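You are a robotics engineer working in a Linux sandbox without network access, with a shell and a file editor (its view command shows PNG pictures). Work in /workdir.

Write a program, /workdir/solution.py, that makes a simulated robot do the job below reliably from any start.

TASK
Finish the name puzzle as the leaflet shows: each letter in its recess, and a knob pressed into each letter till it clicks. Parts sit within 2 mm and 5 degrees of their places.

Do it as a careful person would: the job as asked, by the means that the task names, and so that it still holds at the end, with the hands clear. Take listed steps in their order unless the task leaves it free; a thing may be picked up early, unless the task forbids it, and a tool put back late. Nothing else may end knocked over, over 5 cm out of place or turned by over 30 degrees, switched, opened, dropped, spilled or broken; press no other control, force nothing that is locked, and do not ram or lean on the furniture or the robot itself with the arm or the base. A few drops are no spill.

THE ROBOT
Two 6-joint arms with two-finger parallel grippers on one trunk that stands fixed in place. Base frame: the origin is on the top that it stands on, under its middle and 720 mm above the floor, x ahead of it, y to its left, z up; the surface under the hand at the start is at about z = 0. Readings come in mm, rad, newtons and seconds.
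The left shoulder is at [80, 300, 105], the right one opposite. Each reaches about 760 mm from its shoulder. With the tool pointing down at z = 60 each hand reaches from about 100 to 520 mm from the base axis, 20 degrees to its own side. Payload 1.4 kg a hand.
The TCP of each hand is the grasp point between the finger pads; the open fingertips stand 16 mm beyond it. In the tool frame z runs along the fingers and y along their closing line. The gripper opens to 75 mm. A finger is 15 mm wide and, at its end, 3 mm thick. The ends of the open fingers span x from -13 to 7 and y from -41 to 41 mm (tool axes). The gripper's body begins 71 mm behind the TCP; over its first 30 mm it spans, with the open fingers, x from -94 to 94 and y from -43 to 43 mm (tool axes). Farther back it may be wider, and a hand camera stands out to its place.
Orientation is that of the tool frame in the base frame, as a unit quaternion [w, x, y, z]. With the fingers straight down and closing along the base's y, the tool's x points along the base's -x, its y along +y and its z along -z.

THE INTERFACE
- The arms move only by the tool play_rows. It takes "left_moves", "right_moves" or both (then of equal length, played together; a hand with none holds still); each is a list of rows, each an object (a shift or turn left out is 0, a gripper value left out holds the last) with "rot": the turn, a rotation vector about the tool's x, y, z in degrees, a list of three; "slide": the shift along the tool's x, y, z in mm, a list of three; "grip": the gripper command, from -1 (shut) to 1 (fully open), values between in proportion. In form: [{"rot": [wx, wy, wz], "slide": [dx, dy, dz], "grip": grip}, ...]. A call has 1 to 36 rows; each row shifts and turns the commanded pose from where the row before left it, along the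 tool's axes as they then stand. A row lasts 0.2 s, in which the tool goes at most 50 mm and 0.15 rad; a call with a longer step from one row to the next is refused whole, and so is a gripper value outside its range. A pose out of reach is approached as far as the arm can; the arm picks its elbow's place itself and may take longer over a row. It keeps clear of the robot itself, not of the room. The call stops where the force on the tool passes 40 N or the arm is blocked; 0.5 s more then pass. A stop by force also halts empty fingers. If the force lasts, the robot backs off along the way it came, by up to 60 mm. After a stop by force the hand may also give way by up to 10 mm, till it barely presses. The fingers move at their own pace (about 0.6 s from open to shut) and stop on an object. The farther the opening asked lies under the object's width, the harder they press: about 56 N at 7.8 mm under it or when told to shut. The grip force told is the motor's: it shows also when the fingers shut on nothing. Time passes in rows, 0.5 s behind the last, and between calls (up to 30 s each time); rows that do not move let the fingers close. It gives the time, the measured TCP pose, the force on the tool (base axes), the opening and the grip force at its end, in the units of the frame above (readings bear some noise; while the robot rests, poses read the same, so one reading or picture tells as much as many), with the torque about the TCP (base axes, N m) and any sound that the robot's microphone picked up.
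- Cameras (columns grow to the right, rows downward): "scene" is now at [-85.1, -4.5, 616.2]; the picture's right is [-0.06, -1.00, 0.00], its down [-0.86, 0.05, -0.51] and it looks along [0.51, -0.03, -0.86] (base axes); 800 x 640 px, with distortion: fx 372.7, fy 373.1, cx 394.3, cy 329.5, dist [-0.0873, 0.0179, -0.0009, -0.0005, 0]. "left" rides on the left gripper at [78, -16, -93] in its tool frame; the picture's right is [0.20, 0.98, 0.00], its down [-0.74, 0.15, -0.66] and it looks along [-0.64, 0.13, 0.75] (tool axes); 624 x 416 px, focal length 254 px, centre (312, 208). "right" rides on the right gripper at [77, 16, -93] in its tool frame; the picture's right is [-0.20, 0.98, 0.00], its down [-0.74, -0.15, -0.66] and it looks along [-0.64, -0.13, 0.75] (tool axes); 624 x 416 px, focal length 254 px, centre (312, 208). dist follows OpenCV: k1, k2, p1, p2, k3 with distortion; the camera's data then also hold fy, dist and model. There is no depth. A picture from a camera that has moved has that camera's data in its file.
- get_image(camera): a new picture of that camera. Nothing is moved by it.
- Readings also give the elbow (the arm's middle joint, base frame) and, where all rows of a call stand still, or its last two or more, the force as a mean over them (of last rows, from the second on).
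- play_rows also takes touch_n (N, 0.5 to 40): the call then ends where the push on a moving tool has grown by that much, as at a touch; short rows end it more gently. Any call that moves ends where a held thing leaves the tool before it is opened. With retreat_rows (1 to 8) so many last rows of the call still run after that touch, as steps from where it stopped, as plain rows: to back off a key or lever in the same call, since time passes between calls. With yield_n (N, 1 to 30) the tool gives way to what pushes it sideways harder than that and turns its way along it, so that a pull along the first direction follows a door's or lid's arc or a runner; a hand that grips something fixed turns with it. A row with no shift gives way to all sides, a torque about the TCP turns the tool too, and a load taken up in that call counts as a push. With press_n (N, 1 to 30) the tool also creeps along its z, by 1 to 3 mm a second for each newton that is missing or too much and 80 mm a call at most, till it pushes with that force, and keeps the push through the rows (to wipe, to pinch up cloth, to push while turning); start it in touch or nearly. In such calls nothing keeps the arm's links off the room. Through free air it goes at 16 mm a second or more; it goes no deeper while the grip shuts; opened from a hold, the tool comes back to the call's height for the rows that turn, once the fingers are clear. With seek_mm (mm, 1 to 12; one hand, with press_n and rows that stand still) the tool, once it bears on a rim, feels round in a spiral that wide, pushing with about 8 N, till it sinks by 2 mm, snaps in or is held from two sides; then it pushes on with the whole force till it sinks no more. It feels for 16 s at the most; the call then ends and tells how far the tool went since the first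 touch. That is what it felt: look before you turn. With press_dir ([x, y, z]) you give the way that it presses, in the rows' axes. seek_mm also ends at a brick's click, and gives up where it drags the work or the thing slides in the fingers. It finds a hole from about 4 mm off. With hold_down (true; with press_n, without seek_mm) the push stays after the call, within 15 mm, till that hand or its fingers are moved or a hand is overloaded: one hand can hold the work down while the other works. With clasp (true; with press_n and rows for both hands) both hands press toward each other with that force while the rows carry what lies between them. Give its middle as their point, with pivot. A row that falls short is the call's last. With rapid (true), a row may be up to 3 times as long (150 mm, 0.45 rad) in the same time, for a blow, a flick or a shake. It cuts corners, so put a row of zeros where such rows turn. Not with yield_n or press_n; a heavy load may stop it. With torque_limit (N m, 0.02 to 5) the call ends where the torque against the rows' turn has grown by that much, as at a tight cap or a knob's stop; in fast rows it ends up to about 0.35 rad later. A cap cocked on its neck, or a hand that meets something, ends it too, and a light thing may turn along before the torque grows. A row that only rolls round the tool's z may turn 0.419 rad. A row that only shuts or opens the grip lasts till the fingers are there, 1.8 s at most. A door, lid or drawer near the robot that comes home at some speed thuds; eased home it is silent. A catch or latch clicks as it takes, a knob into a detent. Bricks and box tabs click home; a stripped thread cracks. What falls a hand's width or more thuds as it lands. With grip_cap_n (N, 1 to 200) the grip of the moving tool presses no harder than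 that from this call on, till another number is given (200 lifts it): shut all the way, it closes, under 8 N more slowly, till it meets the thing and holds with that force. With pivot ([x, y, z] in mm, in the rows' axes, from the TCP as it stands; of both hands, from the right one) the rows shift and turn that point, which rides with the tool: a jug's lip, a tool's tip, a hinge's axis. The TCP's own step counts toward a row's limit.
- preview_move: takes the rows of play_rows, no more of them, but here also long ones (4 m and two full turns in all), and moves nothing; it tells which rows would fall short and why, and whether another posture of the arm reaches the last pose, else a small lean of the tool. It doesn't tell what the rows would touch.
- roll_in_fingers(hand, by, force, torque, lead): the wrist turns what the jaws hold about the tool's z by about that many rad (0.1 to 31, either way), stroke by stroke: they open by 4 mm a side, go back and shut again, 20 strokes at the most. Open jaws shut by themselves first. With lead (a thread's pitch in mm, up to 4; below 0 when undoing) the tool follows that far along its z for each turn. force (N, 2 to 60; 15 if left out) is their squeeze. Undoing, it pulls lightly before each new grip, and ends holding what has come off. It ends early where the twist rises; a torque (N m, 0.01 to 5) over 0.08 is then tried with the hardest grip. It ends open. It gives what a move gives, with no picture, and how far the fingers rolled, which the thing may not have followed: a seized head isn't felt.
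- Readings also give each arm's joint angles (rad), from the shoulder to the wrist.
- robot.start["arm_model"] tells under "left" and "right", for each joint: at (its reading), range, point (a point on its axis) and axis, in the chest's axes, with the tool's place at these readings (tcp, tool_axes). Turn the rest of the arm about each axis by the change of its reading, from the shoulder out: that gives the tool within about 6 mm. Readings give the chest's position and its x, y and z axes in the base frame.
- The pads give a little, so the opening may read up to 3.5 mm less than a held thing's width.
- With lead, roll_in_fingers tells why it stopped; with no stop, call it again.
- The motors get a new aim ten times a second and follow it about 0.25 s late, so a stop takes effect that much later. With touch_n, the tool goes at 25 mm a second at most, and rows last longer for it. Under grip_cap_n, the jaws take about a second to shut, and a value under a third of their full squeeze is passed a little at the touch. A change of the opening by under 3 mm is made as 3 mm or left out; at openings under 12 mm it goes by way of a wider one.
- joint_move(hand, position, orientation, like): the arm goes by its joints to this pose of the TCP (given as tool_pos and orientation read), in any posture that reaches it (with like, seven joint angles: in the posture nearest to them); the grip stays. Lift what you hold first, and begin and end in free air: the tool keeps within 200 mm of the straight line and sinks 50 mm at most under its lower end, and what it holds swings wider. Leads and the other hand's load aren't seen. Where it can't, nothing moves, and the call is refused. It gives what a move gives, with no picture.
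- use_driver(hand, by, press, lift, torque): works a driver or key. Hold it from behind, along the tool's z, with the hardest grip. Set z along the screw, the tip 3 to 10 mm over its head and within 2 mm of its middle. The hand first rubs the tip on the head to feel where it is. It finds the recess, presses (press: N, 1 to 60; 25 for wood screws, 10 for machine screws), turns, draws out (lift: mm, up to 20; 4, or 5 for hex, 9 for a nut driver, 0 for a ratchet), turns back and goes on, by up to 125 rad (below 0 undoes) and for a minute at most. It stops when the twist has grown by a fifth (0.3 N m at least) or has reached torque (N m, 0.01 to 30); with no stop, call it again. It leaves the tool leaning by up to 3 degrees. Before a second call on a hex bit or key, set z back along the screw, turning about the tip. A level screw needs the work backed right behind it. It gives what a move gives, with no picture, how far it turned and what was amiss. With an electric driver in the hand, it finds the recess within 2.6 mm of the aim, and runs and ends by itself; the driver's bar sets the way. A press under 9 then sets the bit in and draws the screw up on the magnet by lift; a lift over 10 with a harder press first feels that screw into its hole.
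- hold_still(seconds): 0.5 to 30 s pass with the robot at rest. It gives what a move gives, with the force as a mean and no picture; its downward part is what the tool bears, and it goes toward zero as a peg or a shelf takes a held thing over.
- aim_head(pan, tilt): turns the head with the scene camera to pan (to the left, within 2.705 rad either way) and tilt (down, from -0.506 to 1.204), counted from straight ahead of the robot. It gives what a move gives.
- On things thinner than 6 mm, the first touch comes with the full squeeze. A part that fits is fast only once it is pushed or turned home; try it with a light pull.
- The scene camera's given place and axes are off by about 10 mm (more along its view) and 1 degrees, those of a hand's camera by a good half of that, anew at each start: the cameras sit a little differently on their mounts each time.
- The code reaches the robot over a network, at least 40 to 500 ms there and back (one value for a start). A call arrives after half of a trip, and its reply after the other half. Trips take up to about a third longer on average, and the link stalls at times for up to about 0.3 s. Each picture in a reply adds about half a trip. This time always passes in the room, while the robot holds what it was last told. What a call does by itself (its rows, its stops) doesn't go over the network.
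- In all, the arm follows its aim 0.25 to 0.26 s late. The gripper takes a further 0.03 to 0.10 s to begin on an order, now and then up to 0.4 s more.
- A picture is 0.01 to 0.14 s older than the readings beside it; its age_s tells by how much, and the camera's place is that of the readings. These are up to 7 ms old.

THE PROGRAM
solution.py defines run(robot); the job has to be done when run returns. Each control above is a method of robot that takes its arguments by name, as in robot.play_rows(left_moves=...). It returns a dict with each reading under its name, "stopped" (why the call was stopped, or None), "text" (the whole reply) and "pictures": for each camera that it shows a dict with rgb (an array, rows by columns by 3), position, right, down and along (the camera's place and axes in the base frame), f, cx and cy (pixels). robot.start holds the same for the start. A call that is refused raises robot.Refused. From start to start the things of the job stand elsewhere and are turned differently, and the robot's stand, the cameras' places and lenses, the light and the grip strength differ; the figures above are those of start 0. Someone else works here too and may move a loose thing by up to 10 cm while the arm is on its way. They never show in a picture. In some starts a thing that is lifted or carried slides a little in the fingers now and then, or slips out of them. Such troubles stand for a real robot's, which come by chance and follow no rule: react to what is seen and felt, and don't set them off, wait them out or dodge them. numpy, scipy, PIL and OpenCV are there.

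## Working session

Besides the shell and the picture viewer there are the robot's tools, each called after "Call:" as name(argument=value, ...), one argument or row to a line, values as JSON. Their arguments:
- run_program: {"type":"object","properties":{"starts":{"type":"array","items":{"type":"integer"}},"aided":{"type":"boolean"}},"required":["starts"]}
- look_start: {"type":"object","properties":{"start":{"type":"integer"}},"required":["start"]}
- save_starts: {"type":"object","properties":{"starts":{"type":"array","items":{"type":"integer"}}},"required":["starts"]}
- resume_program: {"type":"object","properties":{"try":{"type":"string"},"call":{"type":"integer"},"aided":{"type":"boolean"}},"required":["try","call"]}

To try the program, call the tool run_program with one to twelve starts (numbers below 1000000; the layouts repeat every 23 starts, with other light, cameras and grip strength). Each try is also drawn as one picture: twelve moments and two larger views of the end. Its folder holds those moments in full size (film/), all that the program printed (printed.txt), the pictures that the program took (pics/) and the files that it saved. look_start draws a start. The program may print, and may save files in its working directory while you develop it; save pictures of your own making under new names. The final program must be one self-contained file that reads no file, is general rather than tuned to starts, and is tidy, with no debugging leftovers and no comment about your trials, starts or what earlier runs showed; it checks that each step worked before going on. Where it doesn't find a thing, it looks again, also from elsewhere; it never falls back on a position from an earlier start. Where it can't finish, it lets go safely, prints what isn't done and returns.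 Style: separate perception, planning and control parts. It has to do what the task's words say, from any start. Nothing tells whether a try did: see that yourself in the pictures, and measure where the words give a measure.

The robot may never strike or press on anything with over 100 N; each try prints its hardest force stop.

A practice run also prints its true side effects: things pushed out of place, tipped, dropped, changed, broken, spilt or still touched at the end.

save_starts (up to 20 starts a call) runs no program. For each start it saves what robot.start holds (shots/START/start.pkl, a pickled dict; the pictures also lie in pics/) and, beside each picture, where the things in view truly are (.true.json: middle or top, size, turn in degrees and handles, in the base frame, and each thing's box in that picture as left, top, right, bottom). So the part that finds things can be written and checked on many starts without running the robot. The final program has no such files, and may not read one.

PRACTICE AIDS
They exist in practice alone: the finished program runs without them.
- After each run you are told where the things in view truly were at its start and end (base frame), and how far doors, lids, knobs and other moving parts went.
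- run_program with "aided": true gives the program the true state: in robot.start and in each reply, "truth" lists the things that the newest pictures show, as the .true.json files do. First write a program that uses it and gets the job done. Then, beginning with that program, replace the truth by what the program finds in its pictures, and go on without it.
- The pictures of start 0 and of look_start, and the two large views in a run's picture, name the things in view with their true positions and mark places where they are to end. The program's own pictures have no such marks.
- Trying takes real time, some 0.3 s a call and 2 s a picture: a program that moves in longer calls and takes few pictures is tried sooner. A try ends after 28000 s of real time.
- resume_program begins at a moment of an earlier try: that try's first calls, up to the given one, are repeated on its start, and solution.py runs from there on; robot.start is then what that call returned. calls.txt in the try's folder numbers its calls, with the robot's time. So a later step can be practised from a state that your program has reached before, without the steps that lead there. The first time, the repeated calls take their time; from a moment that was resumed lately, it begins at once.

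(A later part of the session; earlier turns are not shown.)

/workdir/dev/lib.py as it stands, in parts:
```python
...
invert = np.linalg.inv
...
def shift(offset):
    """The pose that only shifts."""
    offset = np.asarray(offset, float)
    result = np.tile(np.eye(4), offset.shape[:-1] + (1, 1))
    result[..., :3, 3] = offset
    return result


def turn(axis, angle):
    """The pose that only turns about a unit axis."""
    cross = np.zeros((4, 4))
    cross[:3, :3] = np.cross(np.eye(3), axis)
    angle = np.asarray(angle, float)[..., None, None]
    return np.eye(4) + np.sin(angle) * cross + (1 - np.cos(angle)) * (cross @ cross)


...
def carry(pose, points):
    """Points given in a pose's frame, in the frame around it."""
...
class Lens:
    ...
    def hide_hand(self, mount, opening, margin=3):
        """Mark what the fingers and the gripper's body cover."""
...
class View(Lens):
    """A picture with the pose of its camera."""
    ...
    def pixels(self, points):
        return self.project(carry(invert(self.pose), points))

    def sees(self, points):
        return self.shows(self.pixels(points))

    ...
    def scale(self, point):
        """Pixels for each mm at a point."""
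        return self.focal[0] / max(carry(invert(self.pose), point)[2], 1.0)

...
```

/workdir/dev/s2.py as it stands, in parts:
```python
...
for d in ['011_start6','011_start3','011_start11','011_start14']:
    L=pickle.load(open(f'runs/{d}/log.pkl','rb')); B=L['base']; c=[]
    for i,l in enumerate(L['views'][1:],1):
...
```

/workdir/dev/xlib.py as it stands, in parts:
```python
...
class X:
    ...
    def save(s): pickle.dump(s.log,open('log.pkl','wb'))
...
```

```bash
cd /workdir/dev; cat src/70_control.py src/80_job.py src/95_dev.py e6.py
```

```text
# ======================================================================================
# Control
# ======================================================================================


class Setback(Exception):
    """A step did not go as planned; what is known has to be checked before another try."""


class Arm:
    """One arm with its hand camera.  Its poses are the true ones, by the calibration."""
    # How far each joint comes to rest behind its command.
    FRICTION_LAG = np.array([4.0, 11.0, 10.0, 9.0, 8.0, 7.0]) * 1e-3

    def __init__(self, robot, hand):
        self.robot, self.hand, self.chain = robot, hand, Chain(hand)
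        self.note(robot.start)
        self.direction = np.zeros(6)
        self.lose_command()
        picture = robot.start["pictures"][hand]
        self.stated_mount = invert(tool_pose(hand, self.readings)) @ stated_pose(picture)
        self.camera_on_tool = self.stated_mount
        self.lens = Lens(picture)
        self.lens.hide_hand(self.stated_mount, FULL_OPENING, 20)
        self.load = np.zeros((0, 4))

    # ---- state

    def note(self, reply):
        angles, side = reply[self.hand + "_joint angles"], SIDE[self.hand]
        pose = tool_pose(self.hand, np.array([-side * angles[0], angles[1], angles[3], angles[4],
                                              side * (angles[5] - np.pi / 2), side * angles[6]]))
        self.residual = pose[:3, 3] - reply[self.hand + "_tool_pos"]  #DEV
        pose[:3, 3] = reply[self.hand + "_tool_pos"]  # it is read more finely than the joints
        self.readings = solve_joints(self.hand, pose)
        self.opening = reply[self.hand + "_gripper_width"]
        self.reply = reply

    @property
    def trend(self):
        return np.tanh((self.command - self.readings) / 0.004)

    @property
    def joints(self):
        return self.readings + self.chain.error(self.readings, self.trend)

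    @property
    def tool(self):
        return self.chain.tool(self.joints)

    def picture(self):
        picture = self.robot.get_image(camera=self.hand)["pictures"][self.hand]
        self.readings = solve_joints(self.hand, stated_pose(picture) @ invert(self.stated_mount))
        return picture

    def look(self):
        picture = self.picture()
        view = View(picture, self.tool @ self.camera_on_tool)
        view.hide_hand(self.camera_on_tool, self.opening)
        trace_view(self, picture, view)  #DEV
        return view

    # ---- motion

    def move(self, path, **options):
        """Take the true joints along a path, one posture a row; tell whether they went all the way.

        The commands lead each joint by its friction and by the droop that the last move showed.
        """
        commands, reached = [], self.joints
        for joints in path:
            moving = np.abs(joints - reached) > 0.0005
            self.direction = np.where(moving, np.sign(joints - reached), self.direction)
            reached = np.where(moving, joints, reached)
            lead = self.droop + self.FRICTION_LAG * self.direction
            commands.append(reached - self.chain.error(reached, np.tanh(lead / 0.004)) + lead)
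        poses = tool_pose(self.hand, np.vstack([self.command, commands]))
        rows = [{"slide": step[:3].tolist(), "rot": (step[3:] / DEG).tolist()}
                for step in untwist(invert(poses[:-1]) @ poses[1:])] + [{}]
        for first in range(0, len(rows), 36):
            if not self.play(rows[first:first + 36], **options):
                self.lose_command()
                return False
        self.command = commands[-1]
        self.droop = np.clip(self.command - self.readings - self.FRICTION_LAG * self.direction, -0.03, 0.03)
        PLAYS.append((self.hand, len(path), path[-1], self.command, self.readings, self.direction, self.joints))  #DEV
        return True

    def play(self, rows, **options):
        """Play rows; tell whether all of them were played."""
        self.note(self.robot.play_rows(**{self.hand + "_moves": rows}, **options))
        short = any("out of reach" in key for key in self.reply)
        if short or self.reply["stopped"]: trace("stopped", self.reply["stopped"], [v for k, v in self.reply.items() if "out of reach" in k])  #DEV
        return not (short or self.reply["stopped"])

    def lose_command(self):
        self.command, self.command_known = self.readings, False
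        self.droop = np.zeros(6)

    def regain_command(self):
        """After a stop the commanded pose is only roughly known; set it anew where the hand is."""
        if not self.command_known:
            pose = tool_pose(self.hand, self.readings)
            x, y, z, w = Rotation.from_matrix(pose[:3, :3]).as_quat().tolist()
            self.command = self.readings
            try:
                self.note(self.robot.joint_move(hand=self.hand, position=place(pose).tolist(), orientation=[w, x, y, z]))
                self.command_known = True
            except self.robot.Refused as refusal:
                trace("refused", refusal)  #DEV
                pass

    def travel(self, goal, obstacles, margin=14.0):
        """Go to true joint angles on a free path."""
        self.regain_command()
        balls = np.vstack([finger_balls(self.opening), self.load])
        waypoints = plan_path(self.chain, self.joints, goal, obstacles, balls, margin)
        if waypoints is None:
            raise Setback(f"no free path for the {self.hand} arm")
        path = []
        for start, end in zip(waypoints, waypoints[1:]):
            poses = tool_pose(self.hand, np.linspace(start, end, 21))
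            steps = untwist(invert(poses[:-1]) @ poses[1:])
            count = int(20 * max(length(steps[:, :3]).max() / 26, length(steps[:, 3:]).max() / 0.085)) + 2
            shares = np.linspace(0, 1, count + 1)[1:]
            path += [start + (end - start) * (share - 0.4 * np.sin(2 * np.pi * share) / (2 * np.pi)) for share in shares]
        self.droop = np.zeros(6)
        if not self.move(path):
            raise Setback(f"the {self.hand} arm was stopped on its way")

    def follow(self, tools, **options):
        """Take the tool through poses, one a row; tell whether it went all the way."""
        path = self.chain.joints_for(np.asarray(tools))
        if joint_room(path).min() < -0.06:
            raise Setback(f"a pose is beyond the {self.hand} arm's reach")
        return self.move(path, **options)

    def slide(self, goal, step=10.0, **options):
        """Take the tool straight to a pose, so many mm a row; tell whether it went all the way."""
        way = untwist(invert(self.tool) @ goal)
        count = int(max(length(way[:3]) / step, length(way[3:]) / 0.06)) + 1
        return self.follow(between(self.tool, goal, np.linspace(0, 1, count + 1)[1:]), **options)

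    def settle(self, goal, tolerance, tries=4):
        """Take the tool straight to a pose and correct it there, till the fingertips are near enough."""
        for _ in range(tries):
            if not self.slide(goal, 8.0):
                raise Setback(f"the {self.hand} hand met something")
            miss = untwist(invert(goal @ shift(16 * Z)) @ self.tool @ shift(16 * Z))
            trace("  miss", miss * [1, 1, 1, 57, 57, 57])  #DEV
            if length(miss[:3]) < tolerance and length(miss[3:]) < tolerance / 50:
                break

    def press(self, force, rows, **options):
        """Press straight down with a force."""
        self.play([{}] * rows, press_n=force, press_dir=(-self.tool[2, :3]).tolist(), **options)
        trace("press", force, options, {k: v for k, v in self.reply.items() if not k.startswith(("left", "right", "chest", "head", "text", "pictures"))}, self.reply[self.hand + "_contact_force"])  #DEV
        self.lose_command()

    def grip(self, opening, force=200.0):
        """Open to a width, or shut with a force."""
        self.play([{"grip": float(np.clip(2 * opening / FULL_OPENING - 1, -1, 1))}, {}, {}], grip_cap_n=force)


# ======================================================================================
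# The job
# ======================================================================================


class Job:
    def __init__(self, robot):
        self.robot = robot
        self.workplace = self.calibration = None
        self.arms = [Arm(robot, hand) for hand in HANDS]
        self.scene_correction = np.eye(4)

    # ---- getting to know the work place

    def scene(self):
        picture = self.robot.get_image(camera="scene")["pictures"]["scene"]
        view = View(picture, self.scene_correction @ stated_pose(picture))
        trace_view(None, picture, view)  #DEV
        return view

    def aim_head(self, point):
        self.robot.aim_head(pan=float(np.arctan2(point[1], point[0] + 100)), tilt=1.02)

    def park(self, arm):
        if joint_distance(arm.joints, parking_joints(arm.hand)) > 0.15:
            arm.travel(parking_joints(arm.hand), Obstacles(self.workplace), 20)

    def go(self, arm, joints, without=(), margin=14.0):
        """Take an arm somewhere, with the other one out of its way."""
        for other in self.arms:
            if other is not arm:
                self.park(other)
        arm.travel(joints, Obstacles(self.workplace, without), margin)

    def prepare(self):
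        picture = self.robot.start["pictures"]["scene"]
        self.workplace = Workplace(find_base_roughly(View(picture, stated_pose(picture))))
        for arm in self.arms:
            self.park(arm)
        self.aim_head(place(self.workplace.base))
        overview = self.scene()
        rough = self.workplace.base = find_base_roughly(overview)
        self.calibration = Calibration([arm.chain for arm in self.arms], rough)
        self.workplace.clutter = find_clutter(overview, self.workplace)
        for arm in sorted(self.arms, key=lambda arm: length(arm_foot(arm.hand) - place(rough))):
            self.calibrate(arm)
        self.scene_correction = scene_correction(overview, self.workplace.base, rough)
        overview.move_to(self.scene_correction @ overview.pose)
        for name in NAME:
            fit = find_letter(overview, name, self.workplace, place(rough), 540)
            if fit:
                self.workplace.letters[name] = Part(name, fit.pose)
                trace(name, place(fit.pose), heading(fit.pose) / DEG)  #DEV

    def calibrate(self, arm):
        """Look at the base from several postures, to learn the camera's mount and the joints' errors."""
        shots = []
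        for joints in calibration_views(arm.chain, arm.lens, arm.camera_on_tool, Obstacles(self.workplace), 7):
            self.go(arm, joints, margin=28)
            shots.append((arm.picture(), arm.readings, arm.trend, arm.tool))
        mount = find_mount([shot[0] for shot in shots], arm.stated_mount, arm.opening)
        trace("mount", untwist(invert(arm.stated_mount) @ mount) * [1, 1, 1, 57, 57, 57])  #DEV
        arm.camera_on_tool = mount
        arm.lens.hide_hand(mount, FULL_OPENING, 6)
        for picture, readings, trend, tool in shots:
            view = View(picture, tool @ mount)
            view.hide_hand(mount, arm.opening)
            trace_view(arm, picture, view)  #DEV
            fit = find_base(view, self.workplace.base)
            trace("base", fit.support, fit.count, untwist(invert(self.workplace.base) @ fit.pose) * [1, 1, 1, 57, 57, 57])  #DEV
            if fit.support > 0.7 and fit.count > 50:
                tool_on_base = invert(fit.pose) @ tool
                self.calibration.add(arm.chain, readings, trend, tool_on_base, trust_moved(fit.information, tool_on_base))
        self.calibration.solve()
        self.workplace.base = self.calibration.base
        trace("calibrated", place(self.workplace.base), heading(self.workplace.base) / DEG, np.std(self.calibration.residuals(self.calibration.scaled)[63:]), self.calibration.scaled[:60].reshape(2,5,6)[HANDS.index(arm.hand)].ravel().round(1))  #DEV


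import pickle, time, zlib  #DEV
np.set_printoptions(precision=2, suppress=True, linewidth=200)  #DEV
LOG = []  #DEV
PLAYS = []  #DEV
NOTES = []  #DEV
def trace(*a): NOTES.append(f"[{len(LOG)}] " + " ".join(f"{x:.2f}" if isinstance(x, float) else str(x) for x in a)); open("trace.txt", "a").write(NOTES[-1] + "\n")  #DEV
def trace_view(arm, picture, view): LOG.append(dict(hand=arm and arm.hand, picture=picture, pose=view.pose, opening=arm and arm.opening, mount=arm and arm.camera_on_tool, tool=arm and arm.tool, time=arm and arm.reply["time_s"]))  #DEV
def trace_save(**k): pickle.dump(dict(views=LOG, plays=PLAYS, **k), open("log.pkl", "wb"))  #DEV
def D(p): return untwist(p)*[1,1,1,57.3,57.3,57.3]
class J(Job):
    def inspect(self, arm, letter):
        arm.grip(75)
        self.go(arm, close_view(arm, letter, Obstacles(self.workplace)))
        fit = find_letter(arm.look(), letter.name, self.workplace, place(letter.pose), 120)
        trace('inspect', letter.name, fit and (D(invert(letter.pose)@fit.pose), fit.support, fit.count))
        letter.pose = fit.pose
    def in_hand(self, arm, letter, held):
        view = arm.look()
        fit = fit_letter(view, letter.name, arm.tool @ held, (7, 5, 3, 2, 2), trust_moved(trust((3, 1, 2), (0.02, 0.06, 0.04)), held))
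        trace('in hand', D(invert(arm.tool @ held) @ fit.pose), fit.support, fit.count, arm.opening)
        letter.pose = fit.pose
        return invert(arm.tool) @ fit.pose, view
    def base_in(self, view, base):
        for part in self.workplace.parts: view.hide_part(part)
        fit = fit_base(view, base, [n for n in NAME if not (n in self.workplace.letters and self.workplace.letters[n].done)], (4, 3, 2, 2), trust(1.2, 0.004))
        trace('base', D(invert(base) @ fit.pose), fit.support, fit.count)
        return fit.pose
    def letter(self, letter):
        W = self.workplace
        arm = plan_letter(letter, self.arms, W)[0].arm
        self.inspect(arm, letter)
        move = plan_letter(letter, self.arms, W)[0]; arm, grasp = move.arm, move.grasp
        trace('move', letter.name, arm.hand, move.final, move.cost, grasp.width, np.arcsin(grasp.tool[2,0])/DEG)
        arm.grip(grasp.width + 2 * grasp.gap)
        self.go(arm, arm.chain.joints_for(raised(letter.pose @ grasp.tool, HOVER)))
        fit = fit_letter(arm.look(), letter.name, letter.pose, (8, 5, 3, 2, 2), trust((4, 4, 1.5), (0.02, 0.02, 0.05)))
        trace('hover', D(invert(letter.pose) @ fit.pose), fit.support, fit.count, place(fit.pose))
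        letter.pose = fit.pose
        goal = letter.pose @ grasp.tool
        arm.settle(raised(goal, 12), 1.5); arm.settle(goal, 0.8)
        arm.grip(0, 40); trace('grip', arm.opening, grasp.width)
        held = invert(arm.tool) @ letter.pose
        arm.slide(raised(arm.tool, HOVER))
        held, _ = self.in_hand(arm, letter, held)
        arm.load = np.c_[carry(held, letter.balls()[:, :3]), letter.balls()[:, 3]]
        self.go(arm, arm.chain.joints_for(raised(move.goal @ invert(held), 60 if move.final else HOVER)), [letter])
        held, view = self.in_hand(arm, letter, held)
        if move.final:
            seat = invert(W.base) @ move.goal
            base = self.base_in(view, W.base)
            arm.settle(raised(base @ seat @ invert(held), 16), 1.0)
            arm.settle(raised(base @ seat @ invert(held), RECESS_DEPTH + 2.5), 0.35, 6)
            held2, view = self.in_hand(arm, letter, held)
            self.base_in(view, base)
            trace('before', D(invert(base @ seat) @ arm.tool @ held))
            arm.press(6, 8)
            trace('after', D(invert(base @ seat) @ arm.tool @ held))
            if place(invert(base @ seat) @ arm.tool @ held)[2] > 1.5:
                arm.press(10, 8, seek_mm=3)
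                trace('after', D(invert(base @ seat) @ arm.tool @ held))
            self.in_hand(arm, letter, held)
            letter.done = True
        else:
            arm.settle(raised(move.goal @ invert(held), 0.5), 1.0)
        letter.pose = move.goal
        arm.grip(grasp.width + 7); arm.load = np.zeros((0, 4))
        trace('open', D(invert(move.goal) @ arm.tool @ held))
        t = raised(arm.tool, HOVER); arm.slide(t); trace('up', D(invert(t) @ arm.tool))
        fit = fit_letter(arm.look(), letter.name, letter.pose, (8, 5, 3, 2, 2), trust((4, 4, 3), (0.05, 0.05, 0.05)))
        trace('result', D(invert(letter.pose) @ fit.pose), fit.support, fit.count)
        if not move.final: letter.pose = fit.pose
def run(robot):
    job = J(robot)
    try:
        job.prepare()
        for n in NAME:
            L = job.workplace.letters.get(n)
            while L and not L.done: job.letter(L)
        for a in job.arms: job.park(a)
    finally:
        trace_save(base=job.workplace.base)
```

View /workdir/start0/pics/000_scene.png

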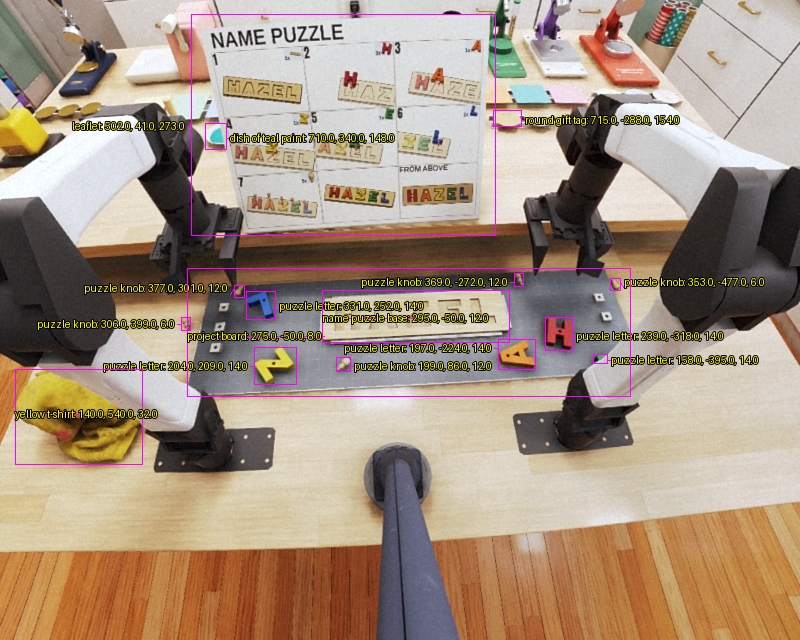

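```bash
cd /workdir; ls runs; ls runs/012_start10; cat dev/dump.py dev/mont.py dev/lay.py dev/lst.py; cat dev/e7.py; ls shots | tr '\n' ' '
```

```text
002_start1
004_start0
005_start11
006_start11
007_start24
008_start24
009_start24
010_start0
010_start12
011_start11
011_start14
011_start15
011_start19
011_start21
011_start3
011_start6
011_start9
012_start10
013_start10
014_start10
015_start10
calls.txt
film
film.png
log.pkl
pics
printed.txt
solution.py
trace.txt
v
import pickle,sys,os
from PIL import Image
for d in sys.argv[1:]:
    L=pickle.load(open(d+'/log.pkl','rb'))['views']; os.makedirs(d+'/v',exist_ok=True)
    for i,l in enumerate(L): Image.fromarray(l['picture']['rgb']).save(f"{d}/v/{i:03d}.png")
    print(len(L))
import sys
from PIL import Image, ImageDraw
# usage: mont.py out cols scale files...
out,cols,sc=sys.argv[1],int(sys.argv[2]),float(sys.argv[3])
ims=[]
for f in sys.argv[4:]:
    box=None
    if ':' in f:
        f,b=f.split(':'); box=tuple(int(x) for x in b.split(','))
    im=Image.open(f).convert('RGB')
    if box: im=im.crop(box)
    im=im.resize((int(im.width*sc),int(im.height*sc)),Image.BICUBIC)
    ImageDraw.Draw(im).text((3,3),f.split('/')[-1],fill=(0,255,255))
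    ims.append(im)
w=max(i.width for i in ims);h=max(i.height for i in ims)
W=Image.new('RGB',(w*cols,h*((len(ims)+cols-1)//cols)))
for i,im in enumerate(ims): W.paste(im,((i%cols)*w,(i//cols)*h))
W.save(out)
import sys; sys.path.insert(0,'/workdir/dev')
from lib import *
import json
nm={46:'H',52:'A',44:'Z',42:'E',40:'L'}
def layout(s):
    T={}
    for c in ['scene','left','right']:
        for t in json.load(open(f'/workdir/shots/{s}/pics/000_{c}.true.json'))['things']: T[(t['name'],tuple(t['centre']))]=t
    T=list(T.values()); b=[t for t in T if 'base' in t['name']]; yb=b[0]['centre'][1] if b else 150
    W=Workplace(shift([295,yb,18])@turn(Z,-np.pi/2))
    for t in T:
        if 'letter' in t['name']:
            n=nm[int(t['size'][0])]; W.letters[n]=Part(n,shift(np.array(t['centre'])-[0,0,7.5])@turn(Z,t['yaw']*DEG))
        if 'knob' in t['name']: W.knobs.append(t)
    W.raw=W.knobs; W.knobs=[]
    W.clutter=[np.array([140,yb+590])+circle(12)*[100,110]]
    return W
class A:
    def __init__(s,h): s.hand=h; s.chain=Chain(h); s.chain.set_terms(0*Chain.USUAL)
arms=[A(h) for h in HANDS]
if __name__=='__main__':
  for s in range(23):
    W=layout(s); o=f'{s}: '; t0=time.time()
    for n in NAME:
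        if n not in W.letters: continue
        L=W.letters[n]
        for k in range(3):
            m=plan_letter(L,arms,W)
            if not m: o+=f' {n}:FAIL'; break
            m=m[0]; o+=f' {n}:{m.arm.hand[0]}{m.cost:.1f}/{np.arccos(-m.grasp.tool[2,2])/DEG:.0f}'+('' if m.final else '>'); L.pose=m.goal
            if m.final: break
    print(o,f'{time.time()-t0:.1f}s')
import json,sys
for s in range(25):
    T={}
    for c in ['scene','left','right']:
        d=json.load(open(f'shots/{s}/pics/000_{c}.true.json'))
        for t in d['things']: T[(t['name'],tuple(t['centre']))]=t
    T=list(T.values())
    b=[t for t in T if 'base' in t['name']]
    o=f'{s}: base {[ (t["centre"][:2],t["yaw"]) for t in b]} '
    nm={46:'H',52:'A',44:'Z',42:'E',40:'L'}
    for t in T:
        if 'letter' in t['name']: o+=f' {nm.get(int(t["size"][0]),t["size"])}({t["centre"][0]:.0f},{t["centre"][1]:.0f},y{t["yaw"]:.0f}{",T%d"%t["tilt"] if t["tilt"] else ""})'
    o+='\n      '
    for t in T:
        if 'knob' in t['name']: o+=f' k({t["centre"][0]:.0f},{t["centre"][1]:.0f},{t["centre"][2]:.0f},y{t["yaw"]:.0f},T{t["tilt"]})'
    print(o)
def run(robot):
    arm=Arm(robot,'left'); arm.regain_command(); R=[]; rng=np.random.default_rng(0)
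    def go(cmds,tag,err=None):
        poses = tool_pose(arm.hand, np.vstack([arm.command, cmds]))
        arm.play([{"slide": s[:3].tolist(), "rot": (s[3:] / DEG).tolist()} for s in untwist(invert(poses[:-1]) @ poses[1:])]); arm.command=cmds[-1]
        R.append(dict(tag=tag,cmd=arm.command,q=arm.readings,res=arm.residual,f=arm.reply['left_contact_force'],t=arm.reply['left_wrist_torque'],goal=err))
    tip=shift(20*Z)
    for k,(p,yaw) in enumerate([((240,300,80),0.0),((230,150,80),-0.2),((235,30,80),-1.3),((240,-40,80),-1.0),((215,130,80),0.6)]):
      for pol,(g,rows,extra) in enumerate([(0.7,1,0),(1,3,0),(0.7,2,0.5)]):
        G=shift(p+rng.uniform(-8,8,3))@turn(Z,yaw)@FINGERS_DOWN
        q=solve_joints('left',shift(rng.uniform(-20,20,3)*[1,1,0])@raised(G,40)); go(np.linspace(arm.command,q,21 if pol==0 else 6)[1:],'go')
        q=solve_joints('left',raised(G,10)); go(np.linspace(arm.command,q,9)[1:],'go')
        for i in range(18):
            goal=raised(G,max(10-0.7*i,0))@tip; now=tool_pose('left',arm.readings)@tip
            e=untwist(invert(now)@goal); s=g*e; s[:2]+=extra*unit(e[:2])*(length(e[:2])>.3); s[:3]=np.clip(s[:3],-2.5,2.5); s[3:]=np.clip(.5*e[3:],-.01,.01)
            c=solve_joints('left',tool_pose('left',arm.command)@tip@twist(s)@invert(tip))
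            go(np.linspace(arm.command,c,rows+1)[1:],(k,pol),goal)
    pickle.dump(R,open('r.pkl','wb'))
0 1 10 11 12 13 14 15 16 17 18 19 2 20 21 22 23 24 3 4 5 6 7 8 9 
```

```bash
cd /workdir; python dev/lst.py; ls runs/012_start10/v; python dev/mont.py dev/m1.png 3 0.8 runs/012_start10/v/0{15,16,17,18,21,22}.png
```

```text
0: base [([295.0, -50.0], -90.0)]  H(239,-318,y-107) A(197,-224,y6) Z(204,209,y36) E(158,-395,y92) L(331,252,y111)
       k(377,301,12,y41,T83) k(199,86,12,y-168,T83) k(306,399,6,y-95,T83) k(353,-477,6,y-57,T83) k(369,-272,12,y-109,T83)
1: base [([295.0, -50.0], -90.0)]  H(335,-305,y-12) A(289,-478,y-33,T8) Z(177,257,y-145) E(198,-395,y47) L(376,191,y-93)
       k(391,340,12,y-44,T83) k(239,159,12,y124,T83) k(303,264,12,y87,T83) k(371,-122,12,y-63,T83) k(188,-280,12,y170,T83)
2: base []  H(250,-91,y-73) A(185,-228,y21) Z(226,566,y147) E(352,-278,y172,T9) L(368,394,y-44)
       k(384,564,12,y119,T83) k(172,537,12,y-30,T83) k(296,611,6,y109,T83) k(381,-120,12,y11,T83) k(343,-114,12,y-17,T83)
3: base [([295.0, 150.0], -90.0)]  H(338,-138,y-54) A(191,-267,y130) Z(160,567,y77) E(186,-169,y-52) L(344,467,y-7)
       k(353,346,12,y-159,T83) k(209,412,12,y58,T83) k(337,-281,6,y-82,T83) k(389,-247,12,y2,T83)
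4: base [([295.0, -50.0], -90.0)]  H(227,-416,y-74) A(161,-189,y23) Z(306,381,y-8,T9) E(354,-482,y-137,T8) L(354,193,y-154)
       k(390,296,12,y13,T83) k(161,241,12,y50,T83) k(118,179,6,y-24,T83) k(204,-328,12,y-127,T83)
5: base [([295.0, 50.0], -90.0)]  H(370,-227,y10) A(202,-332,y49) Z(295,289,y-26) E(290,-183,y-112) L(344,380,y88)
       k(358,322,12,y27,T83) k(192,439,12,y-59,T83) k(201,237,12,y-159,T83) k(212,-178,12,y145,T83) k(340,-356,12,y14,T83)
6: base []  H(164,-117,y-128) A(176,-245,y103) Z(149,590,y179,T7) E(372,-219,y31) L(347,467,y18)
       k(335,525,22,y-90,T0) k(255,616,6,y90,T83) k(295,-167,12,y-77,T83) k(241,-103,12,y-4,T83)
7: base [([295.0, -50.0], -90.0)]  H(369,-349,y-92) Z(179,221,y131) E(290,-282,y145) L(365,370,y90)
       k(359,296,12,y29,T83) k(222,111,12,y-55,T83) k(213,421,6,y163,T83) k(374,-169,12,y81,T83) k(223,-400,12,y-33,T83)
8: base [([295.0, 50.0], -90.0)]  H(185,-208,y176) A(195,-100,y-114) Z(194,356,y-129) E(188,-378,y140,T8) L(361,364,y72)
       k(388,469,12,y117,T83) k(272,506,6,y-86,T83) k(299,-292,12,y-90,T83) k(216,-267,12,y-75,T83)
9: base []  H(271,-79,y149) A(145,-1,y-23,T8) Z(197,443,y51) E(371,-230,y142) L(335,400,y170)
       k(384,335,12,y4,T83) k(206,356,12,y159,T83) k(155,358,11,y178,T113) k(305,-287,6,y-66,T83) k(215,-84,12,y99,T83)
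10: base [([295.0, 50.0], -90.0)]  H(302,-254,y-88) A(157,-130,y-9) Z(198,499,y-24,T6) E(189,-269,y30) L(329,270,y-175)
       k(368,394,12,y80,T83) k(196,356,12,y53,T83) k(225,-108,12,y-135,T83) k(188,-196,12,y-151,T83)
11: base [([295.0, -50.0], -90.0)]  H(329,-357,y-120) A(190,-249,y74) Z(211,195,y-35) E(151,-333,y2,T15) L(366,216,y127)
       k(340,275,12,y72,T83) k(245,290,12,y-65,T83) k(142,189,8,y152,T67) k(187,-397,12,y-117,T83) k(178,-465,12,y-95,T82)
12: base [([295.0, 250.0], -90.0)]  H(154,88,y63,T10) A(172,-123,y73) Z(196,437,y129) E(145,-4,y-117,T8) L(336,525,y174)
       k(355,617,12,y-66,T83) k(260,636,12,y9,T83) k(256,532,12,y-113,T83) k(375,-79,12,y69,T83) k(297,-191,6,y-32,T83)
13: base [([295.0, 50.0], -90.0)]  H(347,-171,y-14) A(186,-355,y147) Z(184,196,y-28) E(155,-172,y127) L(335,300,y170)
       k(388,319,12,y25,T83) k(183,360,12,y157,T83) k(214,-174,12,y-119,T83) k(372,-72,12,y-41,T83)
14: base [([295.0, 50.0], -90.0)]  H(302,-183,y113) A(142,-142,y157,T13) Z(146,230,y70,T10) E(220,-263,y158) L(341,341,y-148)
       k(359,398,12,y-76,T83) k(201,449,12,y130,T83) k(225,315,12,y101,T83) k(195,-350,12,y-88,T83) k(148,-232,6,y-156,T83)
15: base [([295.0, -50.0], -90.0)]  H(217,-478,y-48,T8) A(180,-242,y54) Z(296,388,y177,T8) E(343,-362,y74) L(335,200,y170)
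       k(337,268,12,y-86,T83) k(113,101,6,y23,T83) k(204,119,12,y151,T83) k(374,-190,12,y-77,T83)
16: base [([295.0, -50.0], -90.0)]  H(258,-375,y-15) A(155,-302,y-80,T12) Z(242,390,y-68,T7) E(197,-469,y-165) L(376,294,y19)
       k(343,151,12,y54,T83) k(182,144,12,y-85,T83) k(277,269,12,y-117,T83) k(373,-393,12,y98,T83) k(298,-463,12,y-5,T83)
17: base [([295.0, -50.0], -90.0)]  H(370,-281,y-36) A(332,-474,y139,T12) Z(261,212,y-61) E(217,-421,y-71) L(362,354,y152)
       k(382,291,12,y19,T83) k(187,223,12,y84,T83) k(170,151,12,y137,T83) k(258,-353,12,y-24,T83) k(301,-291,12,y82,T83)
18: base [([295.0, 50.0], -90.0)]  H(191,-148,y11) A(175,-337,y-25) E(318,-225,y-27) L(342,335,y85)
       k(382,242,12,y-11,T83) k(242,290,12,y34,T83) k(353,-337,12,y43,T83) k(371,-279,12,y-141,T83)
19: base [([295.0, -50.0], -90.0)]  H(255,-477,y15,T9) A(173,-281,y-166) Z(133,117,y-102,T7) L(364,256,y176)
       k(371,16,12,y-51,T83) k(173,243,12,y-176,T83) k(224,413,6,y79,T83) k(307,-378,12,y138,T83) k(379,-106,12,y-30,T83)
20: base [([295.0, 150.0], -90.0)]  H(357,-129,y73) A(148,-109,y-167,T10) Z(195,584,y-27,T8) E(239,-122,y166) L(335,400,y170)
       k(387,322,12,y49,T83) k(256,612,6,y139,T83) k(261,454,12,y-100,T83) k(186,-198,12,y171,T83) k(335,-234,12,y-15,T83)
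21: base []  H(341,-73,y-144) A(150,12,y-55,T8) Z(146,480,y136,T8) E(325,-156,y6) L(367,391,y45)
       k(370,515,12,y19,T83) k(177,601,6,y-91,T83) k(259,599,6,y-104,T83) k(157,-140,11,y166,T79) k(199,-193,12,y144,T83)
22: base [([295.0, -50.0], -90.0)]  H(195,-447,y-89) A(145,-210,y15,T14) Z(256,194,y-40) E(203,-376,y-151) L(342,194,y132)
       k(380,294,12,y130,T83) k(187,184,12,y91,T83) k(165,339,12,y175,T83) k(291,-283,12,y96,T83) k(386,-395,12,y-125,T83)
23: base [([295.0, -50.0], -90.0)]  H(239,-318,y-107) A(197,-224,y6) Z(204,209,y36) E(158,-395,y92) L(331,252,y111)
       k(377,301,12,y41,T83) k(199,86,12,y-168,T83) k(306,399,6,y-95,T83) k(353,-477,6,y-57,T83) k(369,-272,12,y-109,T83)
24: base [([295.0, -50.0], -90.0)]  H(335,-305,y-12) A(289,-478,y-33,T8) Z(177,257,y-145) E(198,-395,y47) L(376,191,y-93)
       k(391,340,12,y-44,T83) k(239,159,12,y124,T83) k(303,264,12,y87,T83) k(371,-122,12,y-63,T83) k(188,-280,12,y170,T83)
000.png
001.png
002.png
003.png
004.png
005.png
006.png
007.png
008.png
009.png
010.png
011.png
012.png
013.png
014.png
015.png
016.png
017.png
018.png
019.png
020.png
021.png
022.png
023.png
024.png
```

View /workdir/dev/m1.png

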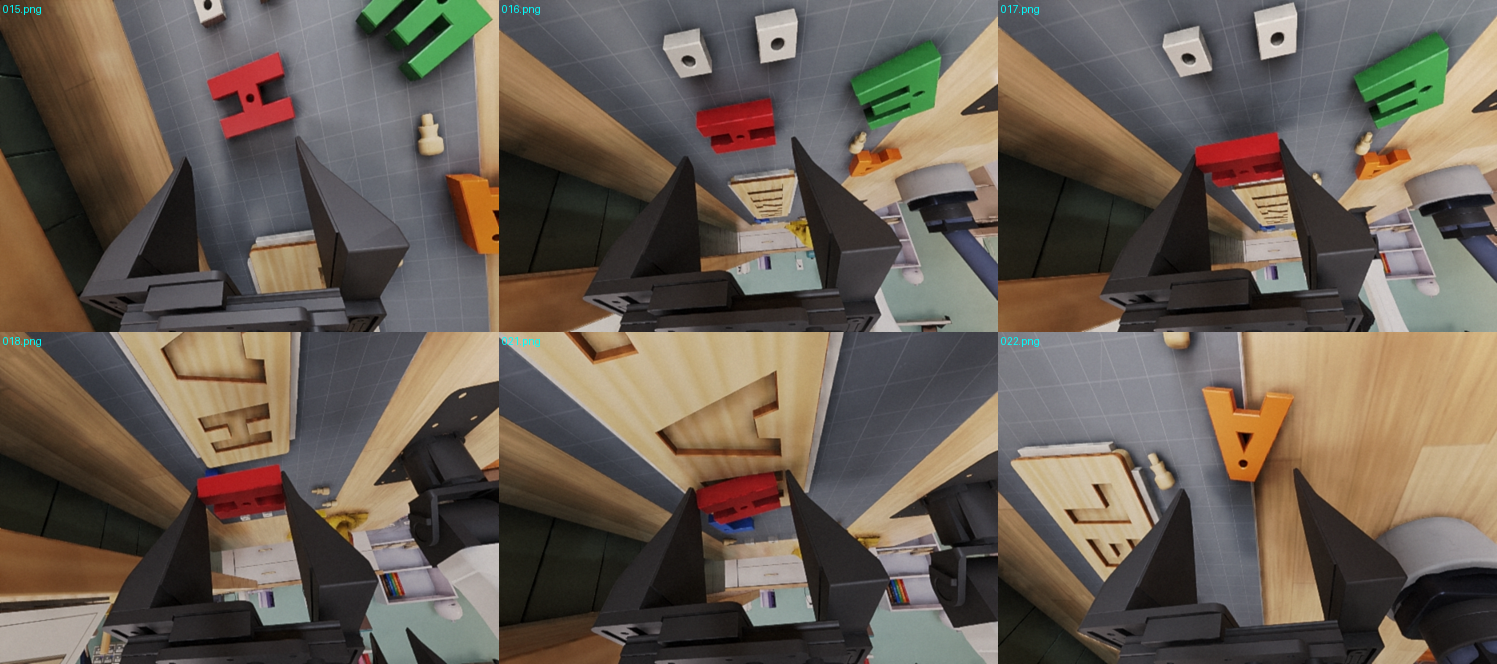

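```bash
cd /workdir; cat > dev/k0.py <<'EOF'
import sys; sys.path.insert(0,'/workdir/dev')
from lib import *
import json,glob
from PIL import Image
# crops of all knobs in hand views, placed by truth
def truth_knobs(s):
    T={}
    for c in ['scene','left','right']:
        for t in json.load(open(f'/workdir/shots/{s}/pics/000_{c}.true.json'))['things']: T[(t['name'],tuple(t['centre']))]=t
    b=[t for t in T.values() if 'base' in t['name']]; yb=b[0]['centre'][1] if b else 150
    return yb,[t for t in T.values() if 'knob' in t['name']]
if __name__=='__main__':
  crops=[]
  for d in ['012_start10']+[f'011_start{s}' for s in (3,6,9,11,14,15,19,21)]:
    L=pickle.load(open(f'runs/{d}/log.pkl','rb')); s=int(d.split('start')[1]); yb,K=truth_knobs(s)
    if d.startswith('012'): print(K[0], L.keys())
    base=L['base']; M=base@invert(shift([295,yb,18])@turn(Z,-np.pi/2))
    for i,v in enumerate(L['views']):
        if not v['hand'] or i<15: continue
        V=View(v['picture'],v['pose']); V.hide_hand(v['mount'],v['opening'])
        for k in K:
            p=carry(M,np.array(k['centre'],float))
            if V.sees(p[None])[0] and V.scale(p)>1.25:
                px=V.pixels(p); sc=V.scale(p); r=32*sc
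                A=np.array([[2*r/160,0,px[0]-r],[0,2*r/160,px[1]-r]])
                c=cv2.warpAffine(v['picture']['rgb'],A,(160,160),flags=cv2.INTER_CUBIC|cv2.WARP_INVERSE_MAP)
                cv2.putText(c,f'{s}/{i} {sc:.1f}',(2,12),0,.4,(0,255,255)); crops.append(c)
  print(len(crops)); crops=crops[:54]; crops+=[crops[0]*0]*(-len(crops)%9)
  Image.fromarray(np.vstack([np.hstack(crops[i:i+9]) for i in range(0,len(crops),9)])).save('dev/m1.png')
EOF
python dev/k0.py
```

```text
{'name': 'puzzle knob', 'centre': [368.0, 394.0, 12.0], 'size': [13.0, 13.0, 28.0], 'yaw': 80.0, 'tilt': 83, 'foot_top_z': [3.0, 21.0]} dict_keys(['views', 'plays', 'base'])
34
```

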